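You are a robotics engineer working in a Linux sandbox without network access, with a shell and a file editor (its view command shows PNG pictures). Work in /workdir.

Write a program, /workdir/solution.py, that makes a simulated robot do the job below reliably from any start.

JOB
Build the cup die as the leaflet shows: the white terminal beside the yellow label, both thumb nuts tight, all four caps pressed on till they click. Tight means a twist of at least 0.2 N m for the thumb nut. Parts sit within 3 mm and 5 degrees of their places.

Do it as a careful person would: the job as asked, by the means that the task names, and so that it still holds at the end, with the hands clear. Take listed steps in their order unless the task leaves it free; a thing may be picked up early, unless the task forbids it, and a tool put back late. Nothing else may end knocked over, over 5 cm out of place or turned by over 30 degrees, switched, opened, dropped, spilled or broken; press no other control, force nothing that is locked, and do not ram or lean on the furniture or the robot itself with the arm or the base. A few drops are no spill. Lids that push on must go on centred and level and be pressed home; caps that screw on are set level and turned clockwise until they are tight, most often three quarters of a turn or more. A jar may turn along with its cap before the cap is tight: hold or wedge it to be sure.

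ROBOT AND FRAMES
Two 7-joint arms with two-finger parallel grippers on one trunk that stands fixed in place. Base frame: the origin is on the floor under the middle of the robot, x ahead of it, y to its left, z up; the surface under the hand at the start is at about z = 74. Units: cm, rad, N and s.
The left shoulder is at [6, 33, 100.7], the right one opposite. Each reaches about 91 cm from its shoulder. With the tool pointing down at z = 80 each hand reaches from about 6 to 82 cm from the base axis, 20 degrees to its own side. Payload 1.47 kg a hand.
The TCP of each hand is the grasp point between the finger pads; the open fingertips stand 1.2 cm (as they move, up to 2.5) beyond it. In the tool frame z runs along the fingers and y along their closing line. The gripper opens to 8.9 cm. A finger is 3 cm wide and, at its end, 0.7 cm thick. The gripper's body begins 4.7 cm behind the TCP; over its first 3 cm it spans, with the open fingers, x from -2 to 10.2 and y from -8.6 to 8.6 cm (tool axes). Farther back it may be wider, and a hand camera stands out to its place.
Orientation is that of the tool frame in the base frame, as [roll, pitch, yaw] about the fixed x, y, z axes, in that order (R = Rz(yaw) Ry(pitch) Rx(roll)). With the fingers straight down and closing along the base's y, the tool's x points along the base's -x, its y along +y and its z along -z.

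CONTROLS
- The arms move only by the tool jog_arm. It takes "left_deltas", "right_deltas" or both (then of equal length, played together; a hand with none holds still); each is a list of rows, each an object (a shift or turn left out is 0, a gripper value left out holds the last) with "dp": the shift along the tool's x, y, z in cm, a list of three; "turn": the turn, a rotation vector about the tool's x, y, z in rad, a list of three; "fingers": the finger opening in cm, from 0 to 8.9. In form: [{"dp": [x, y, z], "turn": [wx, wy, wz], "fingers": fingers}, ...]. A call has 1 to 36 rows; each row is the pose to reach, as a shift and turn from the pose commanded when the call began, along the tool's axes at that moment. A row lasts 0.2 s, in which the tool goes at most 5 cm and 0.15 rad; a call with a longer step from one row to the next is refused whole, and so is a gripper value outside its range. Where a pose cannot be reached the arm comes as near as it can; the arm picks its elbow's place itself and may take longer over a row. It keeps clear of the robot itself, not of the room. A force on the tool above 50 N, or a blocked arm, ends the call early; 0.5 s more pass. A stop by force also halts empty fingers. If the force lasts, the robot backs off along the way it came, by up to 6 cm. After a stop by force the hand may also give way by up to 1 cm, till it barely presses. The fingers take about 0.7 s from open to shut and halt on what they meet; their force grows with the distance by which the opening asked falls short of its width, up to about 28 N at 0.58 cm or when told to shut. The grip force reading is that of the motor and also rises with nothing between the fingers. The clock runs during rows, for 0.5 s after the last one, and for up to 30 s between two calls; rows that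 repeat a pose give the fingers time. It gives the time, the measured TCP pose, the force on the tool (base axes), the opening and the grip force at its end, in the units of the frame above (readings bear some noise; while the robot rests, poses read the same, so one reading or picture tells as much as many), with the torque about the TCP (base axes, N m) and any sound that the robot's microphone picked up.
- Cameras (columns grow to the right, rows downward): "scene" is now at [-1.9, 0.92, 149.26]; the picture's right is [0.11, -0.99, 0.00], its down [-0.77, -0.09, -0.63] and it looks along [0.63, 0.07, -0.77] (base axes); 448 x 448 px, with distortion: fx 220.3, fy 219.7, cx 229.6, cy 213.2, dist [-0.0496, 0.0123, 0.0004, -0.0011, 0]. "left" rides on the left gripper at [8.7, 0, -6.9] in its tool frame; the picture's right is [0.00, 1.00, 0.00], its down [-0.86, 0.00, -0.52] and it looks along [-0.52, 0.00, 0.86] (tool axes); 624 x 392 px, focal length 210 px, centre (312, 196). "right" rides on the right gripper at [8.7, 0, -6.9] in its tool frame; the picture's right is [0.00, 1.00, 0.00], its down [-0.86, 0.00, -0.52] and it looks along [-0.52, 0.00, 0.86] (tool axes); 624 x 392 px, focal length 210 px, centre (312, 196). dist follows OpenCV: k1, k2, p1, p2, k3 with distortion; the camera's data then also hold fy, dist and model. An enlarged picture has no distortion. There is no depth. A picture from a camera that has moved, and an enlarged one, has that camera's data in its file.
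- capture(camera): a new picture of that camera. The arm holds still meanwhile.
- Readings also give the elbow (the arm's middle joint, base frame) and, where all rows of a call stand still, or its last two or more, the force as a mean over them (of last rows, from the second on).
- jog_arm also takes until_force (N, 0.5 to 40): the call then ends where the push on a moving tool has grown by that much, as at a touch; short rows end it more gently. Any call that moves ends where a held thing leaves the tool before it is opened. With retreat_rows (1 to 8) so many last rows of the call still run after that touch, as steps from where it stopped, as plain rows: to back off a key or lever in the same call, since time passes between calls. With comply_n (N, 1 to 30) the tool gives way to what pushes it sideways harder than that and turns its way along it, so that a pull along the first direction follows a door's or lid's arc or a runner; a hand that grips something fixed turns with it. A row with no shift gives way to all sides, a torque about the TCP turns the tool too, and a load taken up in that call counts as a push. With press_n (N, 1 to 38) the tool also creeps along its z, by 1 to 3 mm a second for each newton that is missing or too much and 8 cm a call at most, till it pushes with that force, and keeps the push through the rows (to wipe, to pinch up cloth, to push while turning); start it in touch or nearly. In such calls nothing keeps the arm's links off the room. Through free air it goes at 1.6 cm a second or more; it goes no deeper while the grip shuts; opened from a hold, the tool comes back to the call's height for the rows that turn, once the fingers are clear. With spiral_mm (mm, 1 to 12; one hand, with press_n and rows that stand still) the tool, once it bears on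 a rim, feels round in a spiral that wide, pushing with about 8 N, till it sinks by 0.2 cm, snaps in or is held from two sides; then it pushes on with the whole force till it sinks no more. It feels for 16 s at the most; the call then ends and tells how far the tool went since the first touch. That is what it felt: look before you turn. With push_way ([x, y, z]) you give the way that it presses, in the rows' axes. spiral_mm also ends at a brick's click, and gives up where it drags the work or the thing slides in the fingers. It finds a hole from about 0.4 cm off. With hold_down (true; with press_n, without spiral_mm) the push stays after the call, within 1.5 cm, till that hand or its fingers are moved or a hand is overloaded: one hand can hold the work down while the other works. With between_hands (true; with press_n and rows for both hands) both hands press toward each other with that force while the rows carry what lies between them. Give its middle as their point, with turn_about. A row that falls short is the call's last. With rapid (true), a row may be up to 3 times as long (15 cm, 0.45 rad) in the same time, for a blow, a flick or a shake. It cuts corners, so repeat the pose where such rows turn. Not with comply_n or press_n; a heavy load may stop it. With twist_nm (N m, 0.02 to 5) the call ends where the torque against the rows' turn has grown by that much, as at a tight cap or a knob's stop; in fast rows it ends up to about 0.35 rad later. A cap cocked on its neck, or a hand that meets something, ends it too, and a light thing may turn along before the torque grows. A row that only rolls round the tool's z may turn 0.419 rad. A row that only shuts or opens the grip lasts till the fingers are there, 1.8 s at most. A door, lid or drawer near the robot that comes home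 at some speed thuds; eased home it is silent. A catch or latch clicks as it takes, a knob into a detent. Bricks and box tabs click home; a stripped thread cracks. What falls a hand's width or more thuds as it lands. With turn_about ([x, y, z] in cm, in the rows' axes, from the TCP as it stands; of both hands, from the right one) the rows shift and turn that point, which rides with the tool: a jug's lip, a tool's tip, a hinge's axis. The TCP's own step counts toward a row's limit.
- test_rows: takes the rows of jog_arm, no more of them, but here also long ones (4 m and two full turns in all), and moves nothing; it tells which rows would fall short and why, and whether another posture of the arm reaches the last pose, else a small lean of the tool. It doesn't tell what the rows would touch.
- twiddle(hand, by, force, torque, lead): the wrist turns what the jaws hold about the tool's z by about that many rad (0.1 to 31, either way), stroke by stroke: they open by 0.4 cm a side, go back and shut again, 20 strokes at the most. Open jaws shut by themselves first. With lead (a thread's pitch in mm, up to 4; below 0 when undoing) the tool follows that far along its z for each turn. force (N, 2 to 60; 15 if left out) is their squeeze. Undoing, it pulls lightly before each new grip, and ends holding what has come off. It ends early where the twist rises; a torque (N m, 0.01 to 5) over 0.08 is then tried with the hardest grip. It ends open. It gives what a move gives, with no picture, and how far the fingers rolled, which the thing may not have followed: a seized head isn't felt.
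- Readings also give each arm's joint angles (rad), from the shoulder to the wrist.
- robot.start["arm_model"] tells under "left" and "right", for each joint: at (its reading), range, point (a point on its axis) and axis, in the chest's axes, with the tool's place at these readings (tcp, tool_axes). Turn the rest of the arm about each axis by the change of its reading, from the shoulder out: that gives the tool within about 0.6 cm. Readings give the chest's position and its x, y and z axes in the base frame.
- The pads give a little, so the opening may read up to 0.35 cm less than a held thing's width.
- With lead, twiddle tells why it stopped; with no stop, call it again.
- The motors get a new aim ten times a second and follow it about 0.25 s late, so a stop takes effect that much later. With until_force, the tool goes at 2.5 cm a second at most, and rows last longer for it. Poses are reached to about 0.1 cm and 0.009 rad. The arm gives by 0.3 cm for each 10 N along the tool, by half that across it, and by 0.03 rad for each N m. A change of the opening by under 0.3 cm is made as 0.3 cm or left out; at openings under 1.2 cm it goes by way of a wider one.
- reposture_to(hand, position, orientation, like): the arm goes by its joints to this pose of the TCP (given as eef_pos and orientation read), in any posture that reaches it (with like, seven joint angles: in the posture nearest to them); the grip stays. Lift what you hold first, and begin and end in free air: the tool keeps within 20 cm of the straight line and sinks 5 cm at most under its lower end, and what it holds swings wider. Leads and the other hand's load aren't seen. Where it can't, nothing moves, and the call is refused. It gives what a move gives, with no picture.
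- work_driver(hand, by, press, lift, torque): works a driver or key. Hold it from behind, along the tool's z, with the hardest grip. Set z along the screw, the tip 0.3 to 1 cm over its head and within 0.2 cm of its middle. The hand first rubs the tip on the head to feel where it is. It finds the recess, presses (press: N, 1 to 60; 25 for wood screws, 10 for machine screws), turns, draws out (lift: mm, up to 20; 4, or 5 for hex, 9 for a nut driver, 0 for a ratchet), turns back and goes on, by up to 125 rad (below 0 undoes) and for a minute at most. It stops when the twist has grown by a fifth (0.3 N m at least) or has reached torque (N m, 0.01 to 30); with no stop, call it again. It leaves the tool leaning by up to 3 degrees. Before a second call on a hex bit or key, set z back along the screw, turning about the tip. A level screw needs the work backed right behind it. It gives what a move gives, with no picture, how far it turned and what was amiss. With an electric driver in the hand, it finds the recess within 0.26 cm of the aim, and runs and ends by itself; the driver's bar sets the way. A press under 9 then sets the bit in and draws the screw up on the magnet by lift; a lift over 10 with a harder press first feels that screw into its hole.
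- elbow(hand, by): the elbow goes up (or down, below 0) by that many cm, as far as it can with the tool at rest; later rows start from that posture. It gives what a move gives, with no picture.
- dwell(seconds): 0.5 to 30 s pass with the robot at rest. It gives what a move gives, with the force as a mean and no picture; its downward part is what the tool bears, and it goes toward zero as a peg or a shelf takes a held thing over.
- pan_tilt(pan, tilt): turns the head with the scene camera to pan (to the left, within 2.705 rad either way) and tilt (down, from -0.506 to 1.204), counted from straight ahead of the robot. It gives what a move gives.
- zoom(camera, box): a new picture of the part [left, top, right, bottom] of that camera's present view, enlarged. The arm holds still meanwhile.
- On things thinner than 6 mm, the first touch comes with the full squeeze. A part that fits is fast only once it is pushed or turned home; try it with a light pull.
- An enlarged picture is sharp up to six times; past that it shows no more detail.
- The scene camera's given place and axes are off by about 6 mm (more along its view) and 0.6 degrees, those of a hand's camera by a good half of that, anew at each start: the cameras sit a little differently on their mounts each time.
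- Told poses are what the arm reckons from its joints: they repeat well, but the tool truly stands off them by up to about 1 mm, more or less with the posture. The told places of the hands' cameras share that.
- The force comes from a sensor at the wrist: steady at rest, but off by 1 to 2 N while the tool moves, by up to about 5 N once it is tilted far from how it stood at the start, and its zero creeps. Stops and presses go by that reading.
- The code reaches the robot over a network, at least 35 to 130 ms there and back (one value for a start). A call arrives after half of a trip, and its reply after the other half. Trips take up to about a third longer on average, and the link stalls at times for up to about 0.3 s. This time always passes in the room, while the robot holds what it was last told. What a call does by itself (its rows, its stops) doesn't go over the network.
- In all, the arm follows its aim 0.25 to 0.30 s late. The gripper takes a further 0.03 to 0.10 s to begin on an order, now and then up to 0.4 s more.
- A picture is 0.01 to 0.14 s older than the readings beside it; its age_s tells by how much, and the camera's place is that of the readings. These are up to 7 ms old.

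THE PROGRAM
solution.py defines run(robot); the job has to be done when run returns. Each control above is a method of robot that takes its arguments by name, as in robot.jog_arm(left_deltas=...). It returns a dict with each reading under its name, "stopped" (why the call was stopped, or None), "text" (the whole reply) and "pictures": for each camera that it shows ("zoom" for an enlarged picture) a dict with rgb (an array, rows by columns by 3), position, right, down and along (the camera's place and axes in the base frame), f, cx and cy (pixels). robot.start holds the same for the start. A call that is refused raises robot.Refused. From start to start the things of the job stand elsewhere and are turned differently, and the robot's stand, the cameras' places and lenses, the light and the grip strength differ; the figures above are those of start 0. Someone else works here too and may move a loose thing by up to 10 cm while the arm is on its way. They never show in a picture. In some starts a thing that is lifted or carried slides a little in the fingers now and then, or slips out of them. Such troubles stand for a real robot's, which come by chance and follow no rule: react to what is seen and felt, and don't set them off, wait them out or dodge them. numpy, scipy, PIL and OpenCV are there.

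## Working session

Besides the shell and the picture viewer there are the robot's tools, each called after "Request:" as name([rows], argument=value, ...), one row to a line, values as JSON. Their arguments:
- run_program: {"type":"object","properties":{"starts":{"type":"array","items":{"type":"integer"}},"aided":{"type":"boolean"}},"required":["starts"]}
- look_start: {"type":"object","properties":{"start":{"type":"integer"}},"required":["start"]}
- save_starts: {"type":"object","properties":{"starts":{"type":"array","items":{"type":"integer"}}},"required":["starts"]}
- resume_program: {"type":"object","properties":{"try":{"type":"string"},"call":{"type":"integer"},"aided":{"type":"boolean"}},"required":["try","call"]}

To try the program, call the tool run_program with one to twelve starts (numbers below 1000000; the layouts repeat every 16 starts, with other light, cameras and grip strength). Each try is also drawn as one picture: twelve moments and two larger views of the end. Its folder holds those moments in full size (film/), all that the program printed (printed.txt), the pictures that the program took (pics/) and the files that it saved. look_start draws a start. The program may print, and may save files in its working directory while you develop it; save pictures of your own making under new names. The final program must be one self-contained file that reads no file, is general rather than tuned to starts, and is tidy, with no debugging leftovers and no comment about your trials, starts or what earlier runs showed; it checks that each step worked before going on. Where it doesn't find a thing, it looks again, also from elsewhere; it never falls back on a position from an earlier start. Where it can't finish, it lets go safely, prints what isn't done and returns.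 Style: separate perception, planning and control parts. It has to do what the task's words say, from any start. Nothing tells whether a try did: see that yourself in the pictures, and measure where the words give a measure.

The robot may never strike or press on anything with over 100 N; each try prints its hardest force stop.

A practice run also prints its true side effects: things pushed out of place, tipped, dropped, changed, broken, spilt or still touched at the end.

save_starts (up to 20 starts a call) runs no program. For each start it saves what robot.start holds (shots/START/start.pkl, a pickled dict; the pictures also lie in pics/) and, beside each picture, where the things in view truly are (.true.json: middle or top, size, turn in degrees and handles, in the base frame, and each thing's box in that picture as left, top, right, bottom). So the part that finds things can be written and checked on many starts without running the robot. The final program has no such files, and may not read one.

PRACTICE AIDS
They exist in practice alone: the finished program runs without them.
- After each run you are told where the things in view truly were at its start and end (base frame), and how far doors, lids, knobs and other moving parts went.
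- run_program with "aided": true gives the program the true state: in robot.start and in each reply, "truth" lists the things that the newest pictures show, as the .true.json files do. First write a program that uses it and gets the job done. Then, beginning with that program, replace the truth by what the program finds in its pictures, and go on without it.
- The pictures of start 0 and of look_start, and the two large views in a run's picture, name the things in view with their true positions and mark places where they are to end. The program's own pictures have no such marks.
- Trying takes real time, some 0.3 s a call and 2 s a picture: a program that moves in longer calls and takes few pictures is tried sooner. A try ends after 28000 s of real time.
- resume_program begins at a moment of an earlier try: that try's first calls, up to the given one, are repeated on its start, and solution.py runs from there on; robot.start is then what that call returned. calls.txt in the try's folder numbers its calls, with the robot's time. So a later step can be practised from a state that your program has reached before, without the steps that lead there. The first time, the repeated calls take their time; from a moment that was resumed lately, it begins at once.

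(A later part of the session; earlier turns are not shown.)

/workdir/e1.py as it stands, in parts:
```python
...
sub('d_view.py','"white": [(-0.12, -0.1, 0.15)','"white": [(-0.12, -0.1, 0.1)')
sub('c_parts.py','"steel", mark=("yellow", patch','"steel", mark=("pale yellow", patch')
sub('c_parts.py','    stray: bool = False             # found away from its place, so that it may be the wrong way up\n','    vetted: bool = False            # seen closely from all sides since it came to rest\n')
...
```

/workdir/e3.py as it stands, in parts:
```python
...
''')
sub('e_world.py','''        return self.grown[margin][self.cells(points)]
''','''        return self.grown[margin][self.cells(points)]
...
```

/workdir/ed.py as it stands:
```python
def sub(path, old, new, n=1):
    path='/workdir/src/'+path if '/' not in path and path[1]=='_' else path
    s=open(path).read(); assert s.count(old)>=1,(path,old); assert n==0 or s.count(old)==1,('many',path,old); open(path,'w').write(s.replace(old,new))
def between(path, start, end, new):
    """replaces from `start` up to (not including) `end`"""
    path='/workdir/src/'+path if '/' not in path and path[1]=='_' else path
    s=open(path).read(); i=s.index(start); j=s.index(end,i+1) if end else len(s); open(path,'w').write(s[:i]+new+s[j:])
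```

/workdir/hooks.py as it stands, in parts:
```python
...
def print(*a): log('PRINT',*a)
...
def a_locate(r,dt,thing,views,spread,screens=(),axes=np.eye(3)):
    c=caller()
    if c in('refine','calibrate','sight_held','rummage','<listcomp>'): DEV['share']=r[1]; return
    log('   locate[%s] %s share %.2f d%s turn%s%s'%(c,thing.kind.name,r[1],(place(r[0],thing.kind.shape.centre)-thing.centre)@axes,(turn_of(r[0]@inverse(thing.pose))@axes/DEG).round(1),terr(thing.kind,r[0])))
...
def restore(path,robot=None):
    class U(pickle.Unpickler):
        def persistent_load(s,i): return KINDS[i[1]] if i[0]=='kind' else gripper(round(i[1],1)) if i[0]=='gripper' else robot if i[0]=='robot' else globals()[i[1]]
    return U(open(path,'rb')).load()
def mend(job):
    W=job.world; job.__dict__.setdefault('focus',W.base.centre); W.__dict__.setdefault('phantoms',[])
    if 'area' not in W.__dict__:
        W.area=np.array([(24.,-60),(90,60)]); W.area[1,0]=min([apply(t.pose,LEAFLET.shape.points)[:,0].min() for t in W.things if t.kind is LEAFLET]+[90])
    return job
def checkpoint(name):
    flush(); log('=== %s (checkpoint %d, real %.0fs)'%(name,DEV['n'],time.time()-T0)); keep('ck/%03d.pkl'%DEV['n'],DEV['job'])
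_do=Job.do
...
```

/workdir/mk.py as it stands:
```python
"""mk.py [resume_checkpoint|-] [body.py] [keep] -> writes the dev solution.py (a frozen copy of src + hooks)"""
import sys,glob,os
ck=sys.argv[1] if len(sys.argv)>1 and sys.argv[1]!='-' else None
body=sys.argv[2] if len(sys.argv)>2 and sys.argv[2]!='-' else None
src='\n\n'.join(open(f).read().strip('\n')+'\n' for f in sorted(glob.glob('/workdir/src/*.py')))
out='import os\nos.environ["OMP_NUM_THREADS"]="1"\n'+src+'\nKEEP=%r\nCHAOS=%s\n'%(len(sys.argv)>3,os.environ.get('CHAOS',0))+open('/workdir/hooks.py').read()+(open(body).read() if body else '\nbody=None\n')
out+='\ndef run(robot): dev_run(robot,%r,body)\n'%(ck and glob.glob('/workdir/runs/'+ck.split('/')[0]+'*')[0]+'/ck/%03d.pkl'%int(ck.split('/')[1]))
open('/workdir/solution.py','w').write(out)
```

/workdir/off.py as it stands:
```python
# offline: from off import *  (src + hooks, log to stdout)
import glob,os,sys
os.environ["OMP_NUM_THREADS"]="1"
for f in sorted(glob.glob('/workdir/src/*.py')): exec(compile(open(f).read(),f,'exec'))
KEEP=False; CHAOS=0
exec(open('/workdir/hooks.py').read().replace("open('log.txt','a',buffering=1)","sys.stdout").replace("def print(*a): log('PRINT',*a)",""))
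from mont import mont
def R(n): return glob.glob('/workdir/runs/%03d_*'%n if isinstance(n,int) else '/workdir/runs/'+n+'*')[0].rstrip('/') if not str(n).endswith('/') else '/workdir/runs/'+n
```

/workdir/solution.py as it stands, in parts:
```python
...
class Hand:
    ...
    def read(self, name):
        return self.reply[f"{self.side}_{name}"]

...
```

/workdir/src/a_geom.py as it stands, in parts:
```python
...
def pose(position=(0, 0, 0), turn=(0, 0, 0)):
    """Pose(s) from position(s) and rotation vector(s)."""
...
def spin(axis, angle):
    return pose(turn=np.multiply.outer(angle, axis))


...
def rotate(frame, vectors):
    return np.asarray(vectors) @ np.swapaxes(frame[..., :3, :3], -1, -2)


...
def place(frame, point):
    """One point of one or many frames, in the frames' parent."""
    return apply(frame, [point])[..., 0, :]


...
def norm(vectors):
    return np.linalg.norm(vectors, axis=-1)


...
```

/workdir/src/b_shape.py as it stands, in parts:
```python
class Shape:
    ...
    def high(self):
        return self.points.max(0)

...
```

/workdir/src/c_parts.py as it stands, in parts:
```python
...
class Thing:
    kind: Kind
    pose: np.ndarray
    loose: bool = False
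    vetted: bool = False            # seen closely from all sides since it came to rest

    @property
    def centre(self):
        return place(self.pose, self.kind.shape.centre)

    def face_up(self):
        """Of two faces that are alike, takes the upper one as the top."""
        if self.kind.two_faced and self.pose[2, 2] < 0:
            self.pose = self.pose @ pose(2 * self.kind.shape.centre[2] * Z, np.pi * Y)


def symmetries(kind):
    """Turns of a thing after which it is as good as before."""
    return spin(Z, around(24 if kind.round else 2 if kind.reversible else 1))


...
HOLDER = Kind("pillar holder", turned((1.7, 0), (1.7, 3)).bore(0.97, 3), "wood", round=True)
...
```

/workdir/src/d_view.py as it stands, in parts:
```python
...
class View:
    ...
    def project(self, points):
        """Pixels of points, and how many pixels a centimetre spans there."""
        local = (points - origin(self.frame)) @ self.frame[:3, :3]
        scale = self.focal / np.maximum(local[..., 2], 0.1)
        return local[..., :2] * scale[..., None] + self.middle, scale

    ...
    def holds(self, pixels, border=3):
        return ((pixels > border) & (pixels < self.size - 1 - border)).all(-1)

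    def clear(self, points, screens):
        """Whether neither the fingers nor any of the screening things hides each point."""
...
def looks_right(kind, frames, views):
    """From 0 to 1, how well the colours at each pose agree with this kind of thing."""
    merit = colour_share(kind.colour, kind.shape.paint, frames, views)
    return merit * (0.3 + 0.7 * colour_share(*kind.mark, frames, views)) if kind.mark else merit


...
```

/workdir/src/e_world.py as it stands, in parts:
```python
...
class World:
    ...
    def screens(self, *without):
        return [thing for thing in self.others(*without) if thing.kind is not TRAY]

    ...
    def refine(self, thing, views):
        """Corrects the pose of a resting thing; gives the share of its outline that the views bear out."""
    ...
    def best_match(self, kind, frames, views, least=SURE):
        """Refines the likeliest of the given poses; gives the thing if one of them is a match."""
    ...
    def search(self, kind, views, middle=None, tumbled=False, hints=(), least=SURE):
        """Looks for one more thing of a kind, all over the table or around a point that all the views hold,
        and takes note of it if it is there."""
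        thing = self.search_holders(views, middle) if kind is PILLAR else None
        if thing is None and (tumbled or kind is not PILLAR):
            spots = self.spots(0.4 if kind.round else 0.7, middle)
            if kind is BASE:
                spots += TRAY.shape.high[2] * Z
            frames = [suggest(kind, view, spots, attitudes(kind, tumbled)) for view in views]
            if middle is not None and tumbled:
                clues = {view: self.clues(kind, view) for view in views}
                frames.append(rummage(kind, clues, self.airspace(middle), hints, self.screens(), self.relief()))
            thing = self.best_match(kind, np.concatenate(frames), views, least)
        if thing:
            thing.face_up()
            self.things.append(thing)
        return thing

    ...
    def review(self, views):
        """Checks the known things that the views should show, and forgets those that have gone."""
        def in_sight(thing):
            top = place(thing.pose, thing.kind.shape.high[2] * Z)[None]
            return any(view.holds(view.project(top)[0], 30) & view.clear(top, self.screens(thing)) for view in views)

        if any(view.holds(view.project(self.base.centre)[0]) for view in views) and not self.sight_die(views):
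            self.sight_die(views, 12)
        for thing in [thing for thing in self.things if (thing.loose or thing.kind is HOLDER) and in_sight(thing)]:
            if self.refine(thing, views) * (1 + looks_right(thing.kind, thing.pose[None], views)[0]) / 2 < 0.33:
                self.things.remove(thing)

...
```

```bash
cd /workdir && cat > e4.py <<'E'
from ed import *
between('c_parts.py','    def face_up(self):','def symmetries','''    @property
    def flipped(self):
        return self.pose @ pose(2 * self.kind.shape.centre[2] * Z, np.pi * Y)

    def face_up(self):
        """Of two faces that are alike, takes the upper one as the top."""
        if self.kind.two_faced and self.pose[2, 2] < 0:
            self.pose = self.flipped


''')
sub('e_world.py','''        if thing:
            thing.face_up()''','''            if thing and hints and kind.round:
                thing = self.best_match(kind, np.array([thing.pose, thing.flipped]), views, least)
        if thing:
            thing.face_up()''')
sub('hooks.py',"'rummage','<listcomp>')","'polish','<listcomp>')")
E
python e4.py; cat > t10.py <<'E'
# review merits of present things and of the same things 6 cm off
import off; off.LOG=open('/dev/null','w'); from off import *
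from collections import defaultdict
P=defaultdict(list); A=defaultdict(list); rnd=np.random.default_rng(1)
for run,ns in [('023_start27',[333,335,337,339,341]),('023_start27',range(181,205)),('023_start24',[387,389,391,393,395]),('023_start26',range(322,332)),('023_start18',range(0,28)),('023_start20',range(0,28)),('023_start23',range(0,28)),('023_start26',range(0,28))]:
    fs=[R(run)+'/o/%03d.pkl'%n for n in ns]; ds=[restore(f) for f in fs if os.path.exists(f)]; views=[d['view'] for d in ds]; job=ds[-1]['job']
    if ns[0]==0:
        job=[j for j in (restore(c) for c in sorted(glob.glob(R(run)+'/ck/*.pkl'))[:3]) if j.world.base][0]
        for d in ds: d['view'].lens=[h for h in job.hands if h.side==d['hand'].side][0].lens
    W=mend(job).world
    def in_sight(thing):
        top = place(thing.pose, thing.kind.shape.high[2] * Z)[None]
        return any(view.holds(view.project(top)[0], 30) & view.clear(top, W.screens(thing)) for view in views)
    def mer(t): return W.refine(t, views) * (1 + looks_right(t.kind, t.pose[None], views)[0]) / 2
    for t in [t for t in W.things if (t.loose or t.kind is HOLDER) and in_sight(t)]:
        p=t.pose; P[t.kind.name].append(mer(t)); t.pose=pose(rotate(spin(Z,rnd.uniform(0,7)),rnd.uniform(2,6)*X))@p
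        if in_sight(t):
            m=mer(t)
            if norm(t.centre-place(p,t.kind.shape.centre))>1: A[t.kind.name].append(m)
        t.pose=p
for k in P: print('%-17s'%k,np.sort(P[k])[:4],np.median(P[k]).round(2),'absent',np.sort(A[k])[-3:])
E
time python t10.py
```

```text
draw ring         [0.52 0.58 0.65 0.73] 0.82 absent [0.05 0.05 0.12]
thumb nut         [0.56 0.56 0.64 0.68] 0.8 absent [0.05 0.05 0.06]
punch cap         [0.49 0.54 0.56 0.6 ] 0.71 absent [0.05 0.1  0.2 ]
cup punch         [0.64 0.64 0.7  0.72] 0.76 absent [0.11 0.12 0.18]
punch plate       [0.65 0.67 0.76 0.82] 0.82 absent [0.16 0.26 0.43]
cavity block      [0.82 0.84 0.86 0.87] 0.86 absent [0.08 0.36 0.42]
rubber spring     [0.62 0.73 0.76 0.82] 0.89 absent [0.09 0.09 0.14]
guide pillar      [0.4  0.41 0.42 0.51] 0.51 absent [0.2  0.21 0.26]
pillar cap        [0.6  0.68 0.82 0.84] 0.87 absent [0.04 0.07 0.07]
ejector plug      [0.6  0.75 0.75 0.76] 0.76 absent [0.04 0.05 0.07]
heater plate      [0.77 0.86 0.89 0.91] 0.87 absent [0.03 0.19 0.28]
insulating plate  [0.72 0.85 0.88 0.9 ] 0.86 absent [0.11 0.17 0.2 ]
real	3m2.341s
user	2m59.954s
sys	0m0.346s
```

```bash
cd /workdir && python - <<'E'
from ed import *
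sub('e_world.py','''            if self.refine(thing, views) * (1 + looks_right(thing.kind, thing.pose[None], views)[0]) / 2 < 0.33:
''','''            merit = self.refine(thing, views) * (1 + looks_right(thing.kind, thing.pose[None], views)[0]) / 2
            if merit < (0.33 if thing.kind.round else 0.52):
''')
E
python -m pyflakes --version 2>/dev/null; CHAOS=0.6 python mk.py - - keep; python -c "import ast;ast.parse(open('solution.py').read())"; df -h /workdir | tail -1
```

```text
/dev/vda        252G  5.9G   76G   8% /
```

Request:
run_program(starts=[18,23,24,26,27,21,25,28], aided=true)

```text
start 18: the program ran to its end; ended at 3553 s after 1042 calls; force stops 0; side effects: die punch1 is still touched; picture: runs/024_start18/film.png
truly, at the start (base frame, cm): insulating plate middle [37.9, 34.8, 74.4], turned 103.0 degrees; heater plate middle [56.4, 44.1, 75.8], turned -116.0 degrees; cavity block middle [68.7, 44.5, 76.3], turned -82.0 degrees; punch plate middle [74.5, 8.0, 75.8], turned -90.0 degrees; ejector plug middle [42.6, 0.9, 75.0], turned -12.0 degrees; cup punch middle [56.8, 26.8, 78.7], turned -173.0 degrees; draw ring middle [65.5, 3.5, 75.7], turned -90.0 degrees; guide pillar middle [73.5, -14.5, 80.7], turned -90.0 degrees; rubber spring middle [66.0, -13.5, 77.5], turned -90.0 degrees; ejector plug middle [49.5, -17.0, 76.2], turned -90.0 degrees; cup punch middle [40.0, 12.8, 77.5], turned 74.0 degrees; draw ring middle [65.5, -4.7, 75.7], turned -90.0 degrees; guide pillar middle [73.5, -21.5, 80.7], turned -90.0 degrees; rubber spring middle [75.3, -26.1, 77.5], turned 172.0 degrees; thumb nut middle [49.5, -22.5, 76.0], turned 90.0 degrees; punch cap middle [57.5, -11.5, 76.0], turned 90.0 degrees
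truly, at the end (base frame, cm): insulating plate middle [53.5, 8.1, 77.2], turned 90.0 degrees; heater plate middle [52.9, 8.0, 78.2], turned -90.0 degrees; cavity block middle [53.5, 8.1, 79.9], turned -90.0 degrees; punch plate middle [74.5, 8.0, 75.8], turned -90.0 degrees; ejector plug middle [42.6, 9.5, 74.9], turned -94.0 degrees; cup punch middle [53.6, 11.0, 83.1], turned 94.0 degrees; draw ring middle [65.8, 6.4, 75.7], turned -134.0 degrees; guide pillar middle [73.5, -14.5, 80.7], turned -90.0 degrees; rubber spring middle [66.0, -13.5, 77.5], turned -90.0 degrees; ejector plug middle [53.5, 5.2, 78.6], turned -75.0 degrees; cup punch middle [19.1, 27.6, 75.7], turned 97.0 degrees; draw ring middle [65.5, -4.7, 75.7], turned -90.0 degrees; guide pillar middle [73.5, -21.5, 80.7], turned -90.0 degrees; rubber spring middle [75.3, -26.1, 77.5], turned 172.0 degrees; thumb nut middle [53.5, 15.9, 81.8], turned 89.0 degrees; punch cap middle [57.5, -11.5, 76.0], turned 90.0 degrees
done 8 real 5634 24 mishaps

start 23: the program ran to its end; ended at 2586 s after 776 calls; force stops 0; side effects: none; picture: runs/024_start23/film.png
truly, at the start (base frame, cm): insulating plate middle [45.6, 26.9, 75.5], turned -67.0 degrees; heater plate middle [59.4, 26.0, 75.8], turned -90.0 degrees; cavity block middle [77.3, 31.6, 76.3], turned -35.0 degrees; punch plate middle [74.5, -2.0, 75.8], turned -90.0 degrees; ejector plug middle [40.5, -0.8, 75.0], turned -8.0 degrees; cup punch middle [65.5, 12.4, 78.7], turned 107.0 degrees; draw ring middle [65.5, -6.5, 75.7], turned -90.0 degrees; guide pillar middle [73.5, -24.5, 80.7], turned -90.0 degrees; rubber spring middle [66.0, -23.5, 77.5], turned -90.0 degrees; ejector plug middle [49.5, -27.0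, 76.2], turned -90.0 degrees; cup punch middle [65.5, 1.5, 78.7], turned -90.0 degrees; draw ring middle [65.5, -14.7, 75.7], turned -90.0 degrees; guide pillar middle [73.5, -31.5, 80.7], turned -90.0 degrees; rubber spring middle [74.3, -35.7, 77.5], turned -2.0 degrees; thumb nut middle [49.5, -32.5, 76.0], turned 90.0 degrees; punch cap middle [60.2, -19.6, 76.0], turned 41.0 degrees
truly, at the end (base frame, cm): insulating plate middle [53.6, -1.9, 77.2], turned -90.0 degrees; heater plate middle [52.9, -2.0, 78.2], turned -90.0 degrees; cavity block middle [53.5, -1.9, 79.9], turned 90.0 degrees; punch plate middle [74.5, -2.0, 75.8], turned -90.0 degrees; ejector plug middle [53.5, 1.0, 78.6], turned -39.0 degrees; cup punch middle [53.5, -4.9, 83.1], turned -14.0 degrees; draw ring middle [53.6, 1.0, 81.5], turned -95.0 degrees; guide pillar middle [40.0, 12.1, 79.5], turned 157.0 degrees; rubber spring middle [66.0, -23.5, 77.5], turned -90.0 degrees; ejector plug middle [53.5, -4.8, 78.6], turned -105.0 degrees; cup punch middle [53.6, 1.0, 83.1], turned -46.0 degrees; draw ring middle [53.6, -4.9, 81.5], turned -32.0 degrees; guide pillar middle [73.5, -31.5, 80.7], turned -90.0 degrees; rubber spring middle [74.3, -35.7, 77.5], turned -2.0 degrees; thumb nut middle [53.5, 5.9, 81.8], turned -179.0 degrees; punch cap middle [60.2, -19.6, 76.0], turned 41.0 degrees
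done 11 real 4554 31 mishaps

start 24: the program ran to its end; ended at 3365 s after 1115 calls; force stops 0; side effects: none; picture: runs/024_start24/film.png
truly, at the start (base frame, cm): insulating plate middle [49.8, 29.1, 75.4], turned 130.0 degrees; heater plate middle [64.4, 31.0, 75.8], turned -90.0 degrees; cavity block middle [74.5, 31.0, 76.3], turned -90.0 degrees; punch plate middle [79.5, 3.0, 75.8], turned -90.0 degrees; ejector plug middle [46.1, -15.5, 75.0], turned 127.0 degrees; cup punch middle [45.2, 10.2, 77.5], turned -47.0 degrees; draw ring middle [70.5, -1.5, 75.7], turned -90.0 degrees; guide pillar middle [78.5, -19.5, 80.7], turned -90.0 degrees; rubber spring middle [71.0, -18.5, 77.5], turned -90.0 degrees; ejector plug middle [54.5, -22.0, 76.2], turned -90.0 degrees; cup punch middle [67.0, 15.6, 78.7], turned -144.0 degrees; draw ring middle [70.5, -9.7, 75.7], turned -90.0 degrees; guide pillar middle [78.5, -26.5, 80.7], turned -90.0 degrees; rubber spring middle [80.5, -34.8, 77.5], turned -58.0 degrees; thumb nut middle [54.5, -27.5, 76.0], turned 90.0 degrees; punch cap middle [59.0, -16.5, 76.0], turned 103.0 degrees
truly, at the end (base frame, cm): insulating plate middle [58.6, 3.0, 77.2], turned 90.0 degrees; heater plate middle [58.0, 3.0, 78.2], turned -90.0 degrees; cavity block middle [58.5, 3.0, 79.9], turned -90.0 degrees; punch plate middle [58.5, 3.0, 85.0], turned -90.0 degrees; ejector plug middle [58.5, 5.9, 78.6], turned 118.0 degrees; cup punch middle [58.5, 0.1, 83.1], turned -92.0 degrees; draw ring middle [58.5, 5.9, 81.5], turned -101.0 degrees; guide pillar middle [58.5, 15.4, 82.3], turned -75.0 degrees; rubber spring middle [58.5, 15.5, 82.1], turned -127.0 degrees; ejector plug middle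 [58.5, 0.1, 78.6], turned 55.0 degrees; cup punch middle [58.5, 6.0, 83.1], turned 102.0 degrees; draw ring middle [58.5, 0.1, 81.5], turned -45.0 degrees; guide pillar middle [58.5, -9.4, 82.3], turned -90.0 degrees; rubber spring middle [58.5, -9.4, 82.1], turned 1.0 degrees; thumb nut middle [58.5, 10.9, 81.8], turned -164.0 degrees; punch cap middle [58.5, 6.0, 86.5], turned -33.0 degrees
done 20 real 5135 18 mishaps

start 26: the program ran to its end; ended at 2925 s after 922 calls; force stops 0; side effects: none; picture: runs/024_start26/film.png
truly, at the start (base frame, cm): insulating plate middle [45.2, 22.9, 75.4], turned 86.0 degrees; heater plate middle [59.4, 16.0, 75.8], turned -90.0 degrees; cavity block middle [73.8, 17.9, 76.3], turned 25.0 degrees; punch plate middle [74.5, -12.0, 75.8], turned -90.0 degrees; ejector plug middle [42.4, -16.0, 75.0], turned -51.0 degrees; cup punch middle [49.2, 6.7, 78.7], turned -7.0 degrees; draw ring middle [65.5, -16.5, 75.7], turned -90.0 degrees; guide pillar middle [73.5, -34.5, 80.7], turned -90.0 degrees; rubber spring middle [66.0, -33.5, 77.5], turned -90.0 degrees; ejector plug middle [49.5, -37.0, 76.2], turned -90.0 degrees; cup punch middle [40.3, 4.9, 77.5], turned -169.0 degrees; draw ring middle [65.5, -24.7, 75.7], turned -90.0 degrees; guide pillar middle [73.5, -41.5, 80.7], turned -90.0 degrees; rubber spring middle [83.0, -45.0, 75.5], turned -96.0 degrees; thumb nut middle [49.5, -42.5, 76.0], turned 90.0 degrees; punch cap middle [57.5, -31.5, 76.0], turned 90.0 degrees
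truly, at the end (base frame, cm): insulating plate middle [53.5, -12.0, 77.2], turned 90.0 degrees; heater plate middle [52.9, -12.0, 78.2], turned -90.0 degrees; cavity block middle [53.5, -12.0, 79.9], turned -90.0 degrees; punch plate middle [74.5, -12.0, 75.8], turned -90.0 degrees; ejector plug middle [53.5, -9.1, 78.6], turned -75.0 degrees; cup punch middle [34.5, 29.5, 75.7], turned 73.0 degrees; draw ring middle [65.5, -16.5, 75.7], turned -90.0 degrees; guide pillar middle [73.5, -34.5, 80.7], turned -90.0 degrees; rubber spring middle [66.0, -33.5, 77.5], turned -90.0 degrees; ejector plug middle [53.5, -14.9, 78.6], turned 179.0 degrees; cup punch middle [40.3, 4.9, 77.5], turned -169.0 degrees; draw ring middle [65.5, -24.7, 75.7], turned -90.0 degrees; guide pillar middle [73.5, -41.5, 80.7], turned -90.0 degrees; rubber spring middle [83.0, -45.0, 75.5], turned -96.0 degrees; thumb nut middle [53.5, -4.1, 81.8], turned -17.0 degrees; punch cap middle [57.5, -31.5, 76.0], turned 90.0 degrees
done 7 real 4524 32 mishaps

start 27: the program ran to its end; ended at 2265 s after 733 calls; force stops 0; side effects: none; picture: runs/024_start27/film.png
truly, at the start (base frame, cm): insulating plate middle [42.6, 32.7, 74.4], turned 69.0 degrees; heater plate middle [68.3, 29.0, 75.8], turned -89.0 degrees; cavity block middle [80.3, 38.5, 76.3], turned -77.0 degrees; punch plate middle [79.5, 3.0, 75.8], turned -90.0 degrees; ejector plug middle [47.4, -14.6, 75.0], turned -35.0 degrees; cup punch middle [56.3, 21.7, 78.7], turned 164.0 degrees; draw ring middle [70.5, -1.5, 75.7], turned -90.0 degrees; guide pillar middle [78.5, -19.5, 80.7], turned -90.0 degrees; rubber spring middle [70.4, -15.6, 77.5], turned 22.0 degrees; ejector plug middle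 [54.5, -22.0, 76.2], turned -90.0 degrees; cup punch middle [46.6, -1.6, 77.5], turned 148.0 degrees; draw ring middle [70.5, -9.7, 75.7], turned -90.0 degrees; guide pillar middle [78.5, -26.5, 80.7], turned -90.0 degrees; rubber spring middle [71.0, -25.5, 77.5], turned -90.0 degrees; thumb nut middle [54.5, -27.5, 76.0], turned 90.0 degrees; punch cap middle [65.7, -16.2, 76.0], turned 145.0 degrees
truly, at the end (base frame, cm): insulating plate middle [58.5, 3.1, 77.2], turned 90.0 degrees; heater plate middle [57.9, 3.0, 78.2], turned -90.0 degrees; cavity block middle [58.5, 3.0, 79.9], turned -90.0 degrees; punch plate middle [79.5, 3.0, 75.8], turned -90.0 degrees; ejector plug middle [58.6, 5.9, 78.6], turned -20.0 degrees; cup punch middle [58.6, 0.1, 83.1], turned 118.0 degrees; draw ring middle [58.5, 5.9, 81.5], turned -140.0 degrees; guide pillar middle [78.5, -19.5, 80.7], turned -90.0 degrees; rubber spring middle [70.4, -15.6, 77.5], turned 22.0 degrees; ejector plug middle [58.5, 0.1, 78.6], turned 87.0 degrees; cup punch middle [58.5, 5.9, 83.1], turned 93.0 degrees; draw ring middle [58.6, 0.2, 81.5], turned -90.0 degrees; guide pillar middle [78.5, -26.5, 80.7], turned -90.0 degrees; rubber spring middle [71.0, -25.5, 77.5], turned -90.0 degrees; thumb nut middle [58.5, 10.9, 81.8], turned 60.0 degrees; punch cap middle [65.7, -16.2, 76.0], turned 145.0 degrees
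done 11 real 3772 19 mishaps

start 21: the program ran to its end; ended at 1267 s after 469 calls; force stops 0; side effects: none; picture: runs/024_start21/film.png
truly, at the start (base frame, cm): insulating plate middle [38.3, 15.0, 74.4], turned 98.0 degrees; heater plate middle [59.4, 21.0, 75.8], turned -90.0 degrees; cavity block middle [75.1, 28.0, 76.3], turned 71.0 degrees; punch plate middle [74.5, -7.0, 75.8], turned -90.0 degrees; ejector plug middle [53.4, -26.2, 76.2], turned -3.0 degrees; cup punch middle [65.5, 4.0, 78.7], turned -90.0 degrees; draw ring middle [65.5, -11.5, 75.7], turned -90.0 degrees; guide pillar middle [73.5, -29.5, 80.7], turned -90.0 degrees; rubber spring middle [42.6, -20.0, 76.3], turned -96.0 degrees; ejector plug middle [49.5, -32.0, 76.2], turned -90.0 degrees; cup punch middle [41.2, -13.1, 77.5], turned 93.0 degrees; draw ring middle [65.5, -19.7, 75.7], turned -90.0 degrees; guide pillar middle [73.5, -36.5, 80.7], turned -90.0 degrees; rubber spring middle [79.9, -39.5, 76.3], turned 143.0 degrees; thumb nut middle [49.5, -37.5, 76.0], turned 90.0 degrees; punch cap middle [61.1, -24.8, 76.0], turned -5.0 degrees
truly, at the end (base frame, cm): insulating plate middle [53.5, -7.0, 77.2], turned 90.0 degrees; heater plate middle [52.9, -7.0, 78.2], turned -90.0 degrees; cavity block middle [60.1, 18.4, 76.3], turned -85.0 degrees; punch plate middle [74.5, -7.0, 75.8], turned -90.0 degrees; ejector plug middle [53.5, -4.1, 78.6], turned -8.0 degrees; cup punch middle [65.7, 4.1, 78.7], turned -94.0 degrees; draw ring middle [65.5, -11.5, 75.7], turned -90.0 degrees; guide pillar middle [73.5, -29.5, 80.7], turned -90.0 degrees; rubber spring middle [42.6, -20.0, 76.3], turned -96.0 degrees; ejector plug middle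 [53.5, -9.9, 78.6], turned -90.0 degrees; cup punch middle [41.2, -13.1, 77.5], turned 93.0 degrees; draw ring middle [65.5, -19.7, 75.7], turned -90.0 degrees; guide pillar middle [73.5, -36.5, 80.7], turned -90.0 degrees; rubber spring middle [79.9, -39.5, 76.3], turned 143.0 degrees; thumb nut middle [49.5, -37.5, 76.0], turned 90.0 degrees; punch cap middle [61.1, -24.8, 76.0], turned -5.0 degrees
done 4 real 2113 15 mishaps

start 25: the program ran to its end; ended at 2910 s after 946 calls; force stops 0; side effects: none; picture: runs/024_start25/film.png
truly, at the start (base frame, cm): insulating plate middle [50.5, 31.0, 75.6], turned -90.0 degrees; heater plate middle [59.4, 31.0, 75.8], turned -90.0 degrees; cavity block middle [71.4, 35.1, 76.3], turned 67.0 degrees; punch plate middle [74.5, 3.0, 75.8], turned -90.0 degrees; ejector plug middle [40.4, -3.0, 75.0], turned 81.0 degrees; cup punch middle [43.1, 21.4, 77.5], turned 5.0 degrees; draw ring middle [65.5, -1.5, 75.7], turned -90.0 degrees; guide pillar middle [73.5, -19.5, 80.7], turned -90.0 degrees; rubber spring middle [55.5, -15.9, 77.5], turned -92.0 degrees; ejector plug middle [49.5, -22.0, 76.2], turned -90.0 degrees; cup punch middle [65.5, 6.5, 78.7], turned -90.0 degrees; draw ring middle [35.0, -10.8, 74.5], turned -82.0 degrees; guide pillar middle [73.5, -26.5, 80.7], turned -90.0 degrees; rubber spring middle [68.4, -17.5, 77.5], turned -129.0 degrees; thumb nut middle [49.5, -27.5, 76.0], turned 90.0 degrees; punch cap middle [60.4, -15.9, 76.0], turned 155.0 degrees
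truly, at the end (base frame, cm): insulating plate middle [53.5, 3.0, 77.2], turned -90.0 degrees; heater plate middle [52.9, 3.1, 78.2], turned -90.0 degrees; cavity block middle [53.6, 3.1, 79.9], turned 90.0 degrees; punch plate middle [53.5, 3.0, 85.0], turned 90.0 degrees; ejector plug middle [53.6, 5.9, 78.6], turned 45.0 degrees; cup punch middle [53.6, 0.2, 83.1], turned -94.0 degrees; draw ring middle [53.6, 6.0, 81.5], turned -166.0 degrees; rubber spring middle [53.5, 15.4, 82.1], turned -4.0 degrees; ejector plug middle [53.5, 0.2, 78.6], turned -94.0 degrees; cup punch middle [53.6, 6.0, 83.1], turned -134.0 degrees; draw ring middle [53.6, 0.1, 81.5], turned -102.0 degrees; guide pillar middle [53.5, -9.4, 82.3], turned -67.0 degrees; rubber spring middle [53.5, -9.3, 82.1], turned -71.0 degrees; thumb nut middle [53.6, 10.9, 81.8], turned 97.0 degrees; punch cap middle [53.6, 6.0, 86.5], turned 170.0 degrees; pillar cap middle [53.6, 15.4, 87.4], turned 90.0 degrees
done 20 real 4966 12 mishaps

start 28: the program ran to its end; ended at 1198 s after 410 calls; force stops 0; side effects: none; picture: runs/024_start28/film.png
truly, at the start (base frame, cm): insulating plate middle [51.6, 27.1, 75.6], turned -143.0 degrees; heater plate middle [66.5, 32.5, 75.8], turned -88.0 degrees; cavity block middle [81.3, 38.0, 76.3], turned -170.0 degrees; punch plate middle [79.5, 3.0, 75.8], turned -90.0 degrees; ejector plug middle [45.1, 2.0, 75.0], turned -91.0 degrees; cup punch middle [67.0, 19.3, 78.7], turned -7.0 degrees; draw ring middle [44.9, -4.2, 74.5], turned -29.0 degrees; guide pillar middle [78.5, -19.5, 80.7], turned -90.0 degrees; rubber spring middle [71.0, -18.5, 77.5], turned -90.0 degrees; ejector plug middle [54.5, -22.0, 76.2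], turned -90.0 degrees; cup punch middle [70.5, 6.5, 78.7], turned -90.0 degrees; draw ring middle [70.5, -9.7, 75.7], turned -90.0 degrees; guide pillar middle [78.5, -26.5, 80.7], turned -90.0 degrees; rubber spring middle [73.5, -28.4, 77.5], turned 157.0 degrees; thumb nut middle [54.5, -27.5, 76.0], turned 90.0 degrees; punch cap middle [62.5, -16.5, 76.0], turned 90.0 degrees
truly, at the end (base frame, cm): insulating plate middle [58.5, 3.1, 77.2], turned -90.0 degrees; heater plate middle [57.9, 3.0, 78.2], turned -90.0 degrees; cavity block middle [81.3, 38.0, 76.3], turned -170.0 degrees; punch plate middle [79.5, 3.0, 75.8], turned -90.0 degrees; ejector plug middle [38.4, 1.1, 74.9], turned 63.0 degrees; cup punch middle [66.9, 19.3, 78.7], turned -7.0 degrees; draw ring middle [37.9, 1.4, 74.5], turned -27.0 degrees; guide pillar middle [78.5, -19.5, 80.7], turned -90.0 degrees; rubber spring middle [71.0, -18.5, 77.5], turned -90.0 degrees; ejector plug middle [54.5, -22.0, 76.2], turned -90.0 degrees; cup punch middle [70.5, 6.5, 78.7], turned -90.0 degrees; draw ring middle [70.5, -9.7, 75.7], turned -90.0 degrees; guide pillar middle [78.5, -26.5, 80.7], turned -90.0 degrees; rubber spring middle [73.5, -28.4, 77.5], turned 157.0 degrees; thumb nut middle [54.5, -27.5, 76.0], turned 90.0 degrees; punch cap middle [62.5, -16.5, 76.0], turned 90.0 degrees
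done 2 real 1715 16 mishaps
```

```bash
cd /workdir && for s in 28 21 27 26 23 18; do echo "--- $s"; grep "MISHAP" runs/024_start$s/log.txt | sed 's/=== MISHAP //; s/(checkpoint /@/; s/, real.*//' | cut -c1-110; done
```

```text
--- 28
insulating plate: chaos @57
insulating plate: the fingers didn't close on the insulating plate @90
insulating plate: the fingers didn't close on the insulating plate @109
heater plate: chaos @150
left ejector plug: the left hand didn't get to its goal (stopped in row 8 (left hand): the held thing left the
left ejector plug: the ejector plug lay where it couldn't be grasped @247
left ejector plug: the ejector plug lay where it couldn't be grasped @263
left ejector plug: the ejector plug lay where it couldn't be grasped @279
left ejector plug: the ejector plug lay where it couldn't be grasped @295
left ejector plug: the ejector plug lay where it couldn't be grasped @311
left ejector plug: the ejector plug lay where it couldn't be grasped @327
left ejector plug: the ejector plug lay where it couldn't be grasped @343
left ejector plug: the ejector plug lay where it couldn't be grasped @359
left ejector plug: the ejector plug lay where it couldn't be grasped @375
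left ejector plug: the ejector plug lay where it couldn't be grasped @391
left ejector plug: the ejector plug lay where it couldn't be grasped @407
--- 21
insulating plate: chaos @57
heater plate: chaos @106
left ejector plug: chaos @158
cavity block: chaos @269
cavity block: the cavity block lay where it couldn't be grasped @295
cavity block: the cavity block lay where it couldn't be grasped @311
cavity block: the cavity block lay where it couldn't be grasped @327
cavity block: the cavity block lay where it couldn't be grasped @343
cavity block: the cavity block lay where it couldn't be grasped @359
cavity block: the cavity block lay where it couldn't be grasped @386
cavity block: the cavity block lay where it couldn't be grasped @402
cavity block: the cavity block lay where it couldn't be grasped @418
cavity block: the cavity block lay where it couldn't be grasped @434
cavity block: the cavity block lay where it couldn't be grasped @450
cavity block: the cavity block lay where it couldn't be grasped @466
--- 27
heater plate: chaos @98
right ejector plug: chaos @197
cavity block: chaos @295
right thumb nut: chaos @390
left cup punch: chaos @447
left cup punch: it isn't home @464
left draw ring: chaos @542
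left guide pillar: the guide pillar is out of reach @598
left guide pillar: the guide pillar is out of reach @611
left guide pillar: the guide pillar is out of reach @623
left guide pillar: the guide pillar is out of reach @635
left guide pillar: the guide pillar is out of reach @647
left guide pillar: the guide pillar is out of reach @659
left guide pillar: the guide pillar is out of reach @671
left guide pillar: the guide pillar is out of reach @683
left guide pillar: the guide pillar is out of reach @695
left guide pillar: the guide pillar is out of reach @707
left guide pillar: the guide pillar is out of reach @719
left guide pillar: the guide pillar is out of reach @731
--- 26
insulating plate: chaos @106
insulating plate: the insulating plate lay where it couldn't be grasped @157
heater plate: chaos @248
left ejector plug: chaos @324
right ejector plug: chaos @416
right ejector plug: the left hand didn't get to its goal (stopped in row 19 (left hand): the arm was blocked (
right ejector plug: the right hand didn't get to its goal (stopped in row 9 (right hand): the held thing left 
right thumb nut: chaos @685
left cup punch: chaos @769
left cup punch: the left hand didn't get to its goal (stopped in row 28 (left hand): the arm was blocked (fore
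left cup punch: the robot refused a call (it found no way there; nothing moved) @832
left cup punch: the robot refused a call (it found no way there; nothing moved) @834
left cup punch: the robot refused a call (it found no way there; nothing moved) @836
left cup punch: the robot refused a call (it found no way there; nothing moved) @838
left cup punch: the robot refused a call (it found no way there; nothing moved) @840
left cup punch: the robot refused a call (it found no way there; nothing moved) @842
left cup punch: the robot refused a call (it found no way there; nothing moved) @844
left cup punch: the robot refused a call (it found no way there; nothing moved) @846
left cup punch: the robot refused a call (it found no way there; nothing moved) @848
left cup punch: the robot refused a call (it found no way there; nothing moved) @850
letting go: the robot refused a call (it found no way there; nothing moved) @852
letting go: the robot refused a call (it found no way there; nothing moved) @854
letting go: the robot refused a call (it found no way there; nothing moved) @856
letting go: the left hand didn't get to its goal (it fell short) @861
letting go: the left hand didn't get to its goal (it fell short) @868
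letting go: the left hand didn't get to its goal (it fell short) @875
letting go: the left hand didn't get to its goal (it fell short) @882
letting go: the left hand didn't get to its goal (it fell short) @889
letting go: the left hand didn't get to its goal (it fell short) @896
letting go: the left hand didn't get to its goal (it fell short) @903
letting go: the left hand didn't get to its goal (it fell short) @910
letting go: the left hand didn't get to its goal (it fell short) @917
--- 23
heater plate: chaos @90
cavity block: chaos @219
left thumb nut: the right hand didn't get to its goal (stopped in row 10 (right hand): the held thing left the
left thumb nut: it doesn't get tight @335
right cup punch: chaos @475
left draw ring: chaos @523
right draw ring: the right hand didn't get to its goal (stopped in row 8 (right hand): the held thing left the
left guide pillar: chaos @595
left guide pillar: the right hand didn't get to its goal (it fell short) @631
left guide pillar: the cameras can't be brought to see enough @643
left guide pillar: the cameras can't be brought to see enough @655
left guide pillar: the cameras can't be brought to see enough @667
left guide pillar: the cameras can't be brought to see enough @679
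left guide pillar: the cameras can't be brought to see enough @691
left guide pillar: the cameras can't be brought to see enough @703
left guide pillar: the cameras can't be brought to see enough @715
left guide pillar: the cameras can't be brought to see enough @727
left guide pillar: the cameras can't be brought to see enough @739
left guide pillar: the cameras can't be brought to see enough @751
clearing: the right hand didn't get to its goal (it fell short) @754
clearing: the right hand didn't get to its goal (it fell short) @756
clearing: the right hand didn't get to its goal (it fell short) @758
clearing: the right hand didn't get to its goal (it fell short) @760
clearing: the right hand didn't get to its goal (it fell short) @762
clearing: the right hand didn't get to its goal (it fell short) @764
clearing: the right hand didn't get to its goal (it fell short) @766
clearing: the right hand didn't get to its goal (it fell short) @768
clearing: the right hand didn't get to its goal (it fell short) @770
clearing: the right hand didn't get to its goal (it fell short) @772
clearing: the right hand didn't get to its goal (it fell short) @774
clearing: the right hand didn't get to its goal (it fell short) @776
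--- 18
insulating plate: chaos @58
heater plate: chaos @118
left ejector plug: chaos @176
cavity block: chaos @242
cavity block: the cavity block lay where it couldn't be grasped @268
cavity block: the cavity block lay where it couldn't be grasped @284
cavity block: the cavity block lay where it couldn't be grasped @300
cavity block: the cavity block lay where it couldn't be grasped @316
cavity block: the cavity block lay where it couldn't be grasped @332
cavity block: the cavity block lay where it couldn't be grasped @348
left cup punch: chaos @459
left cup punch: it isn't home @489
right cup punch: no cup punch was found @556
right cup punch: no cup punch was found @592
right cup punch: no cup punch was found @629
right cup punch: no cup punch was found @666
right cup punch: no cup punch was found @703
right cup punch: no cup punch was found @740
right cup punch: no cup punch was found @799
right cup punch: no cup punch was found @836
right cup punch: no cup punch was found @873
right cup punch: no cup punch was found @932
right cup punch: no cup punch was found @991
right cup punch: no cup punch was found @1039
```

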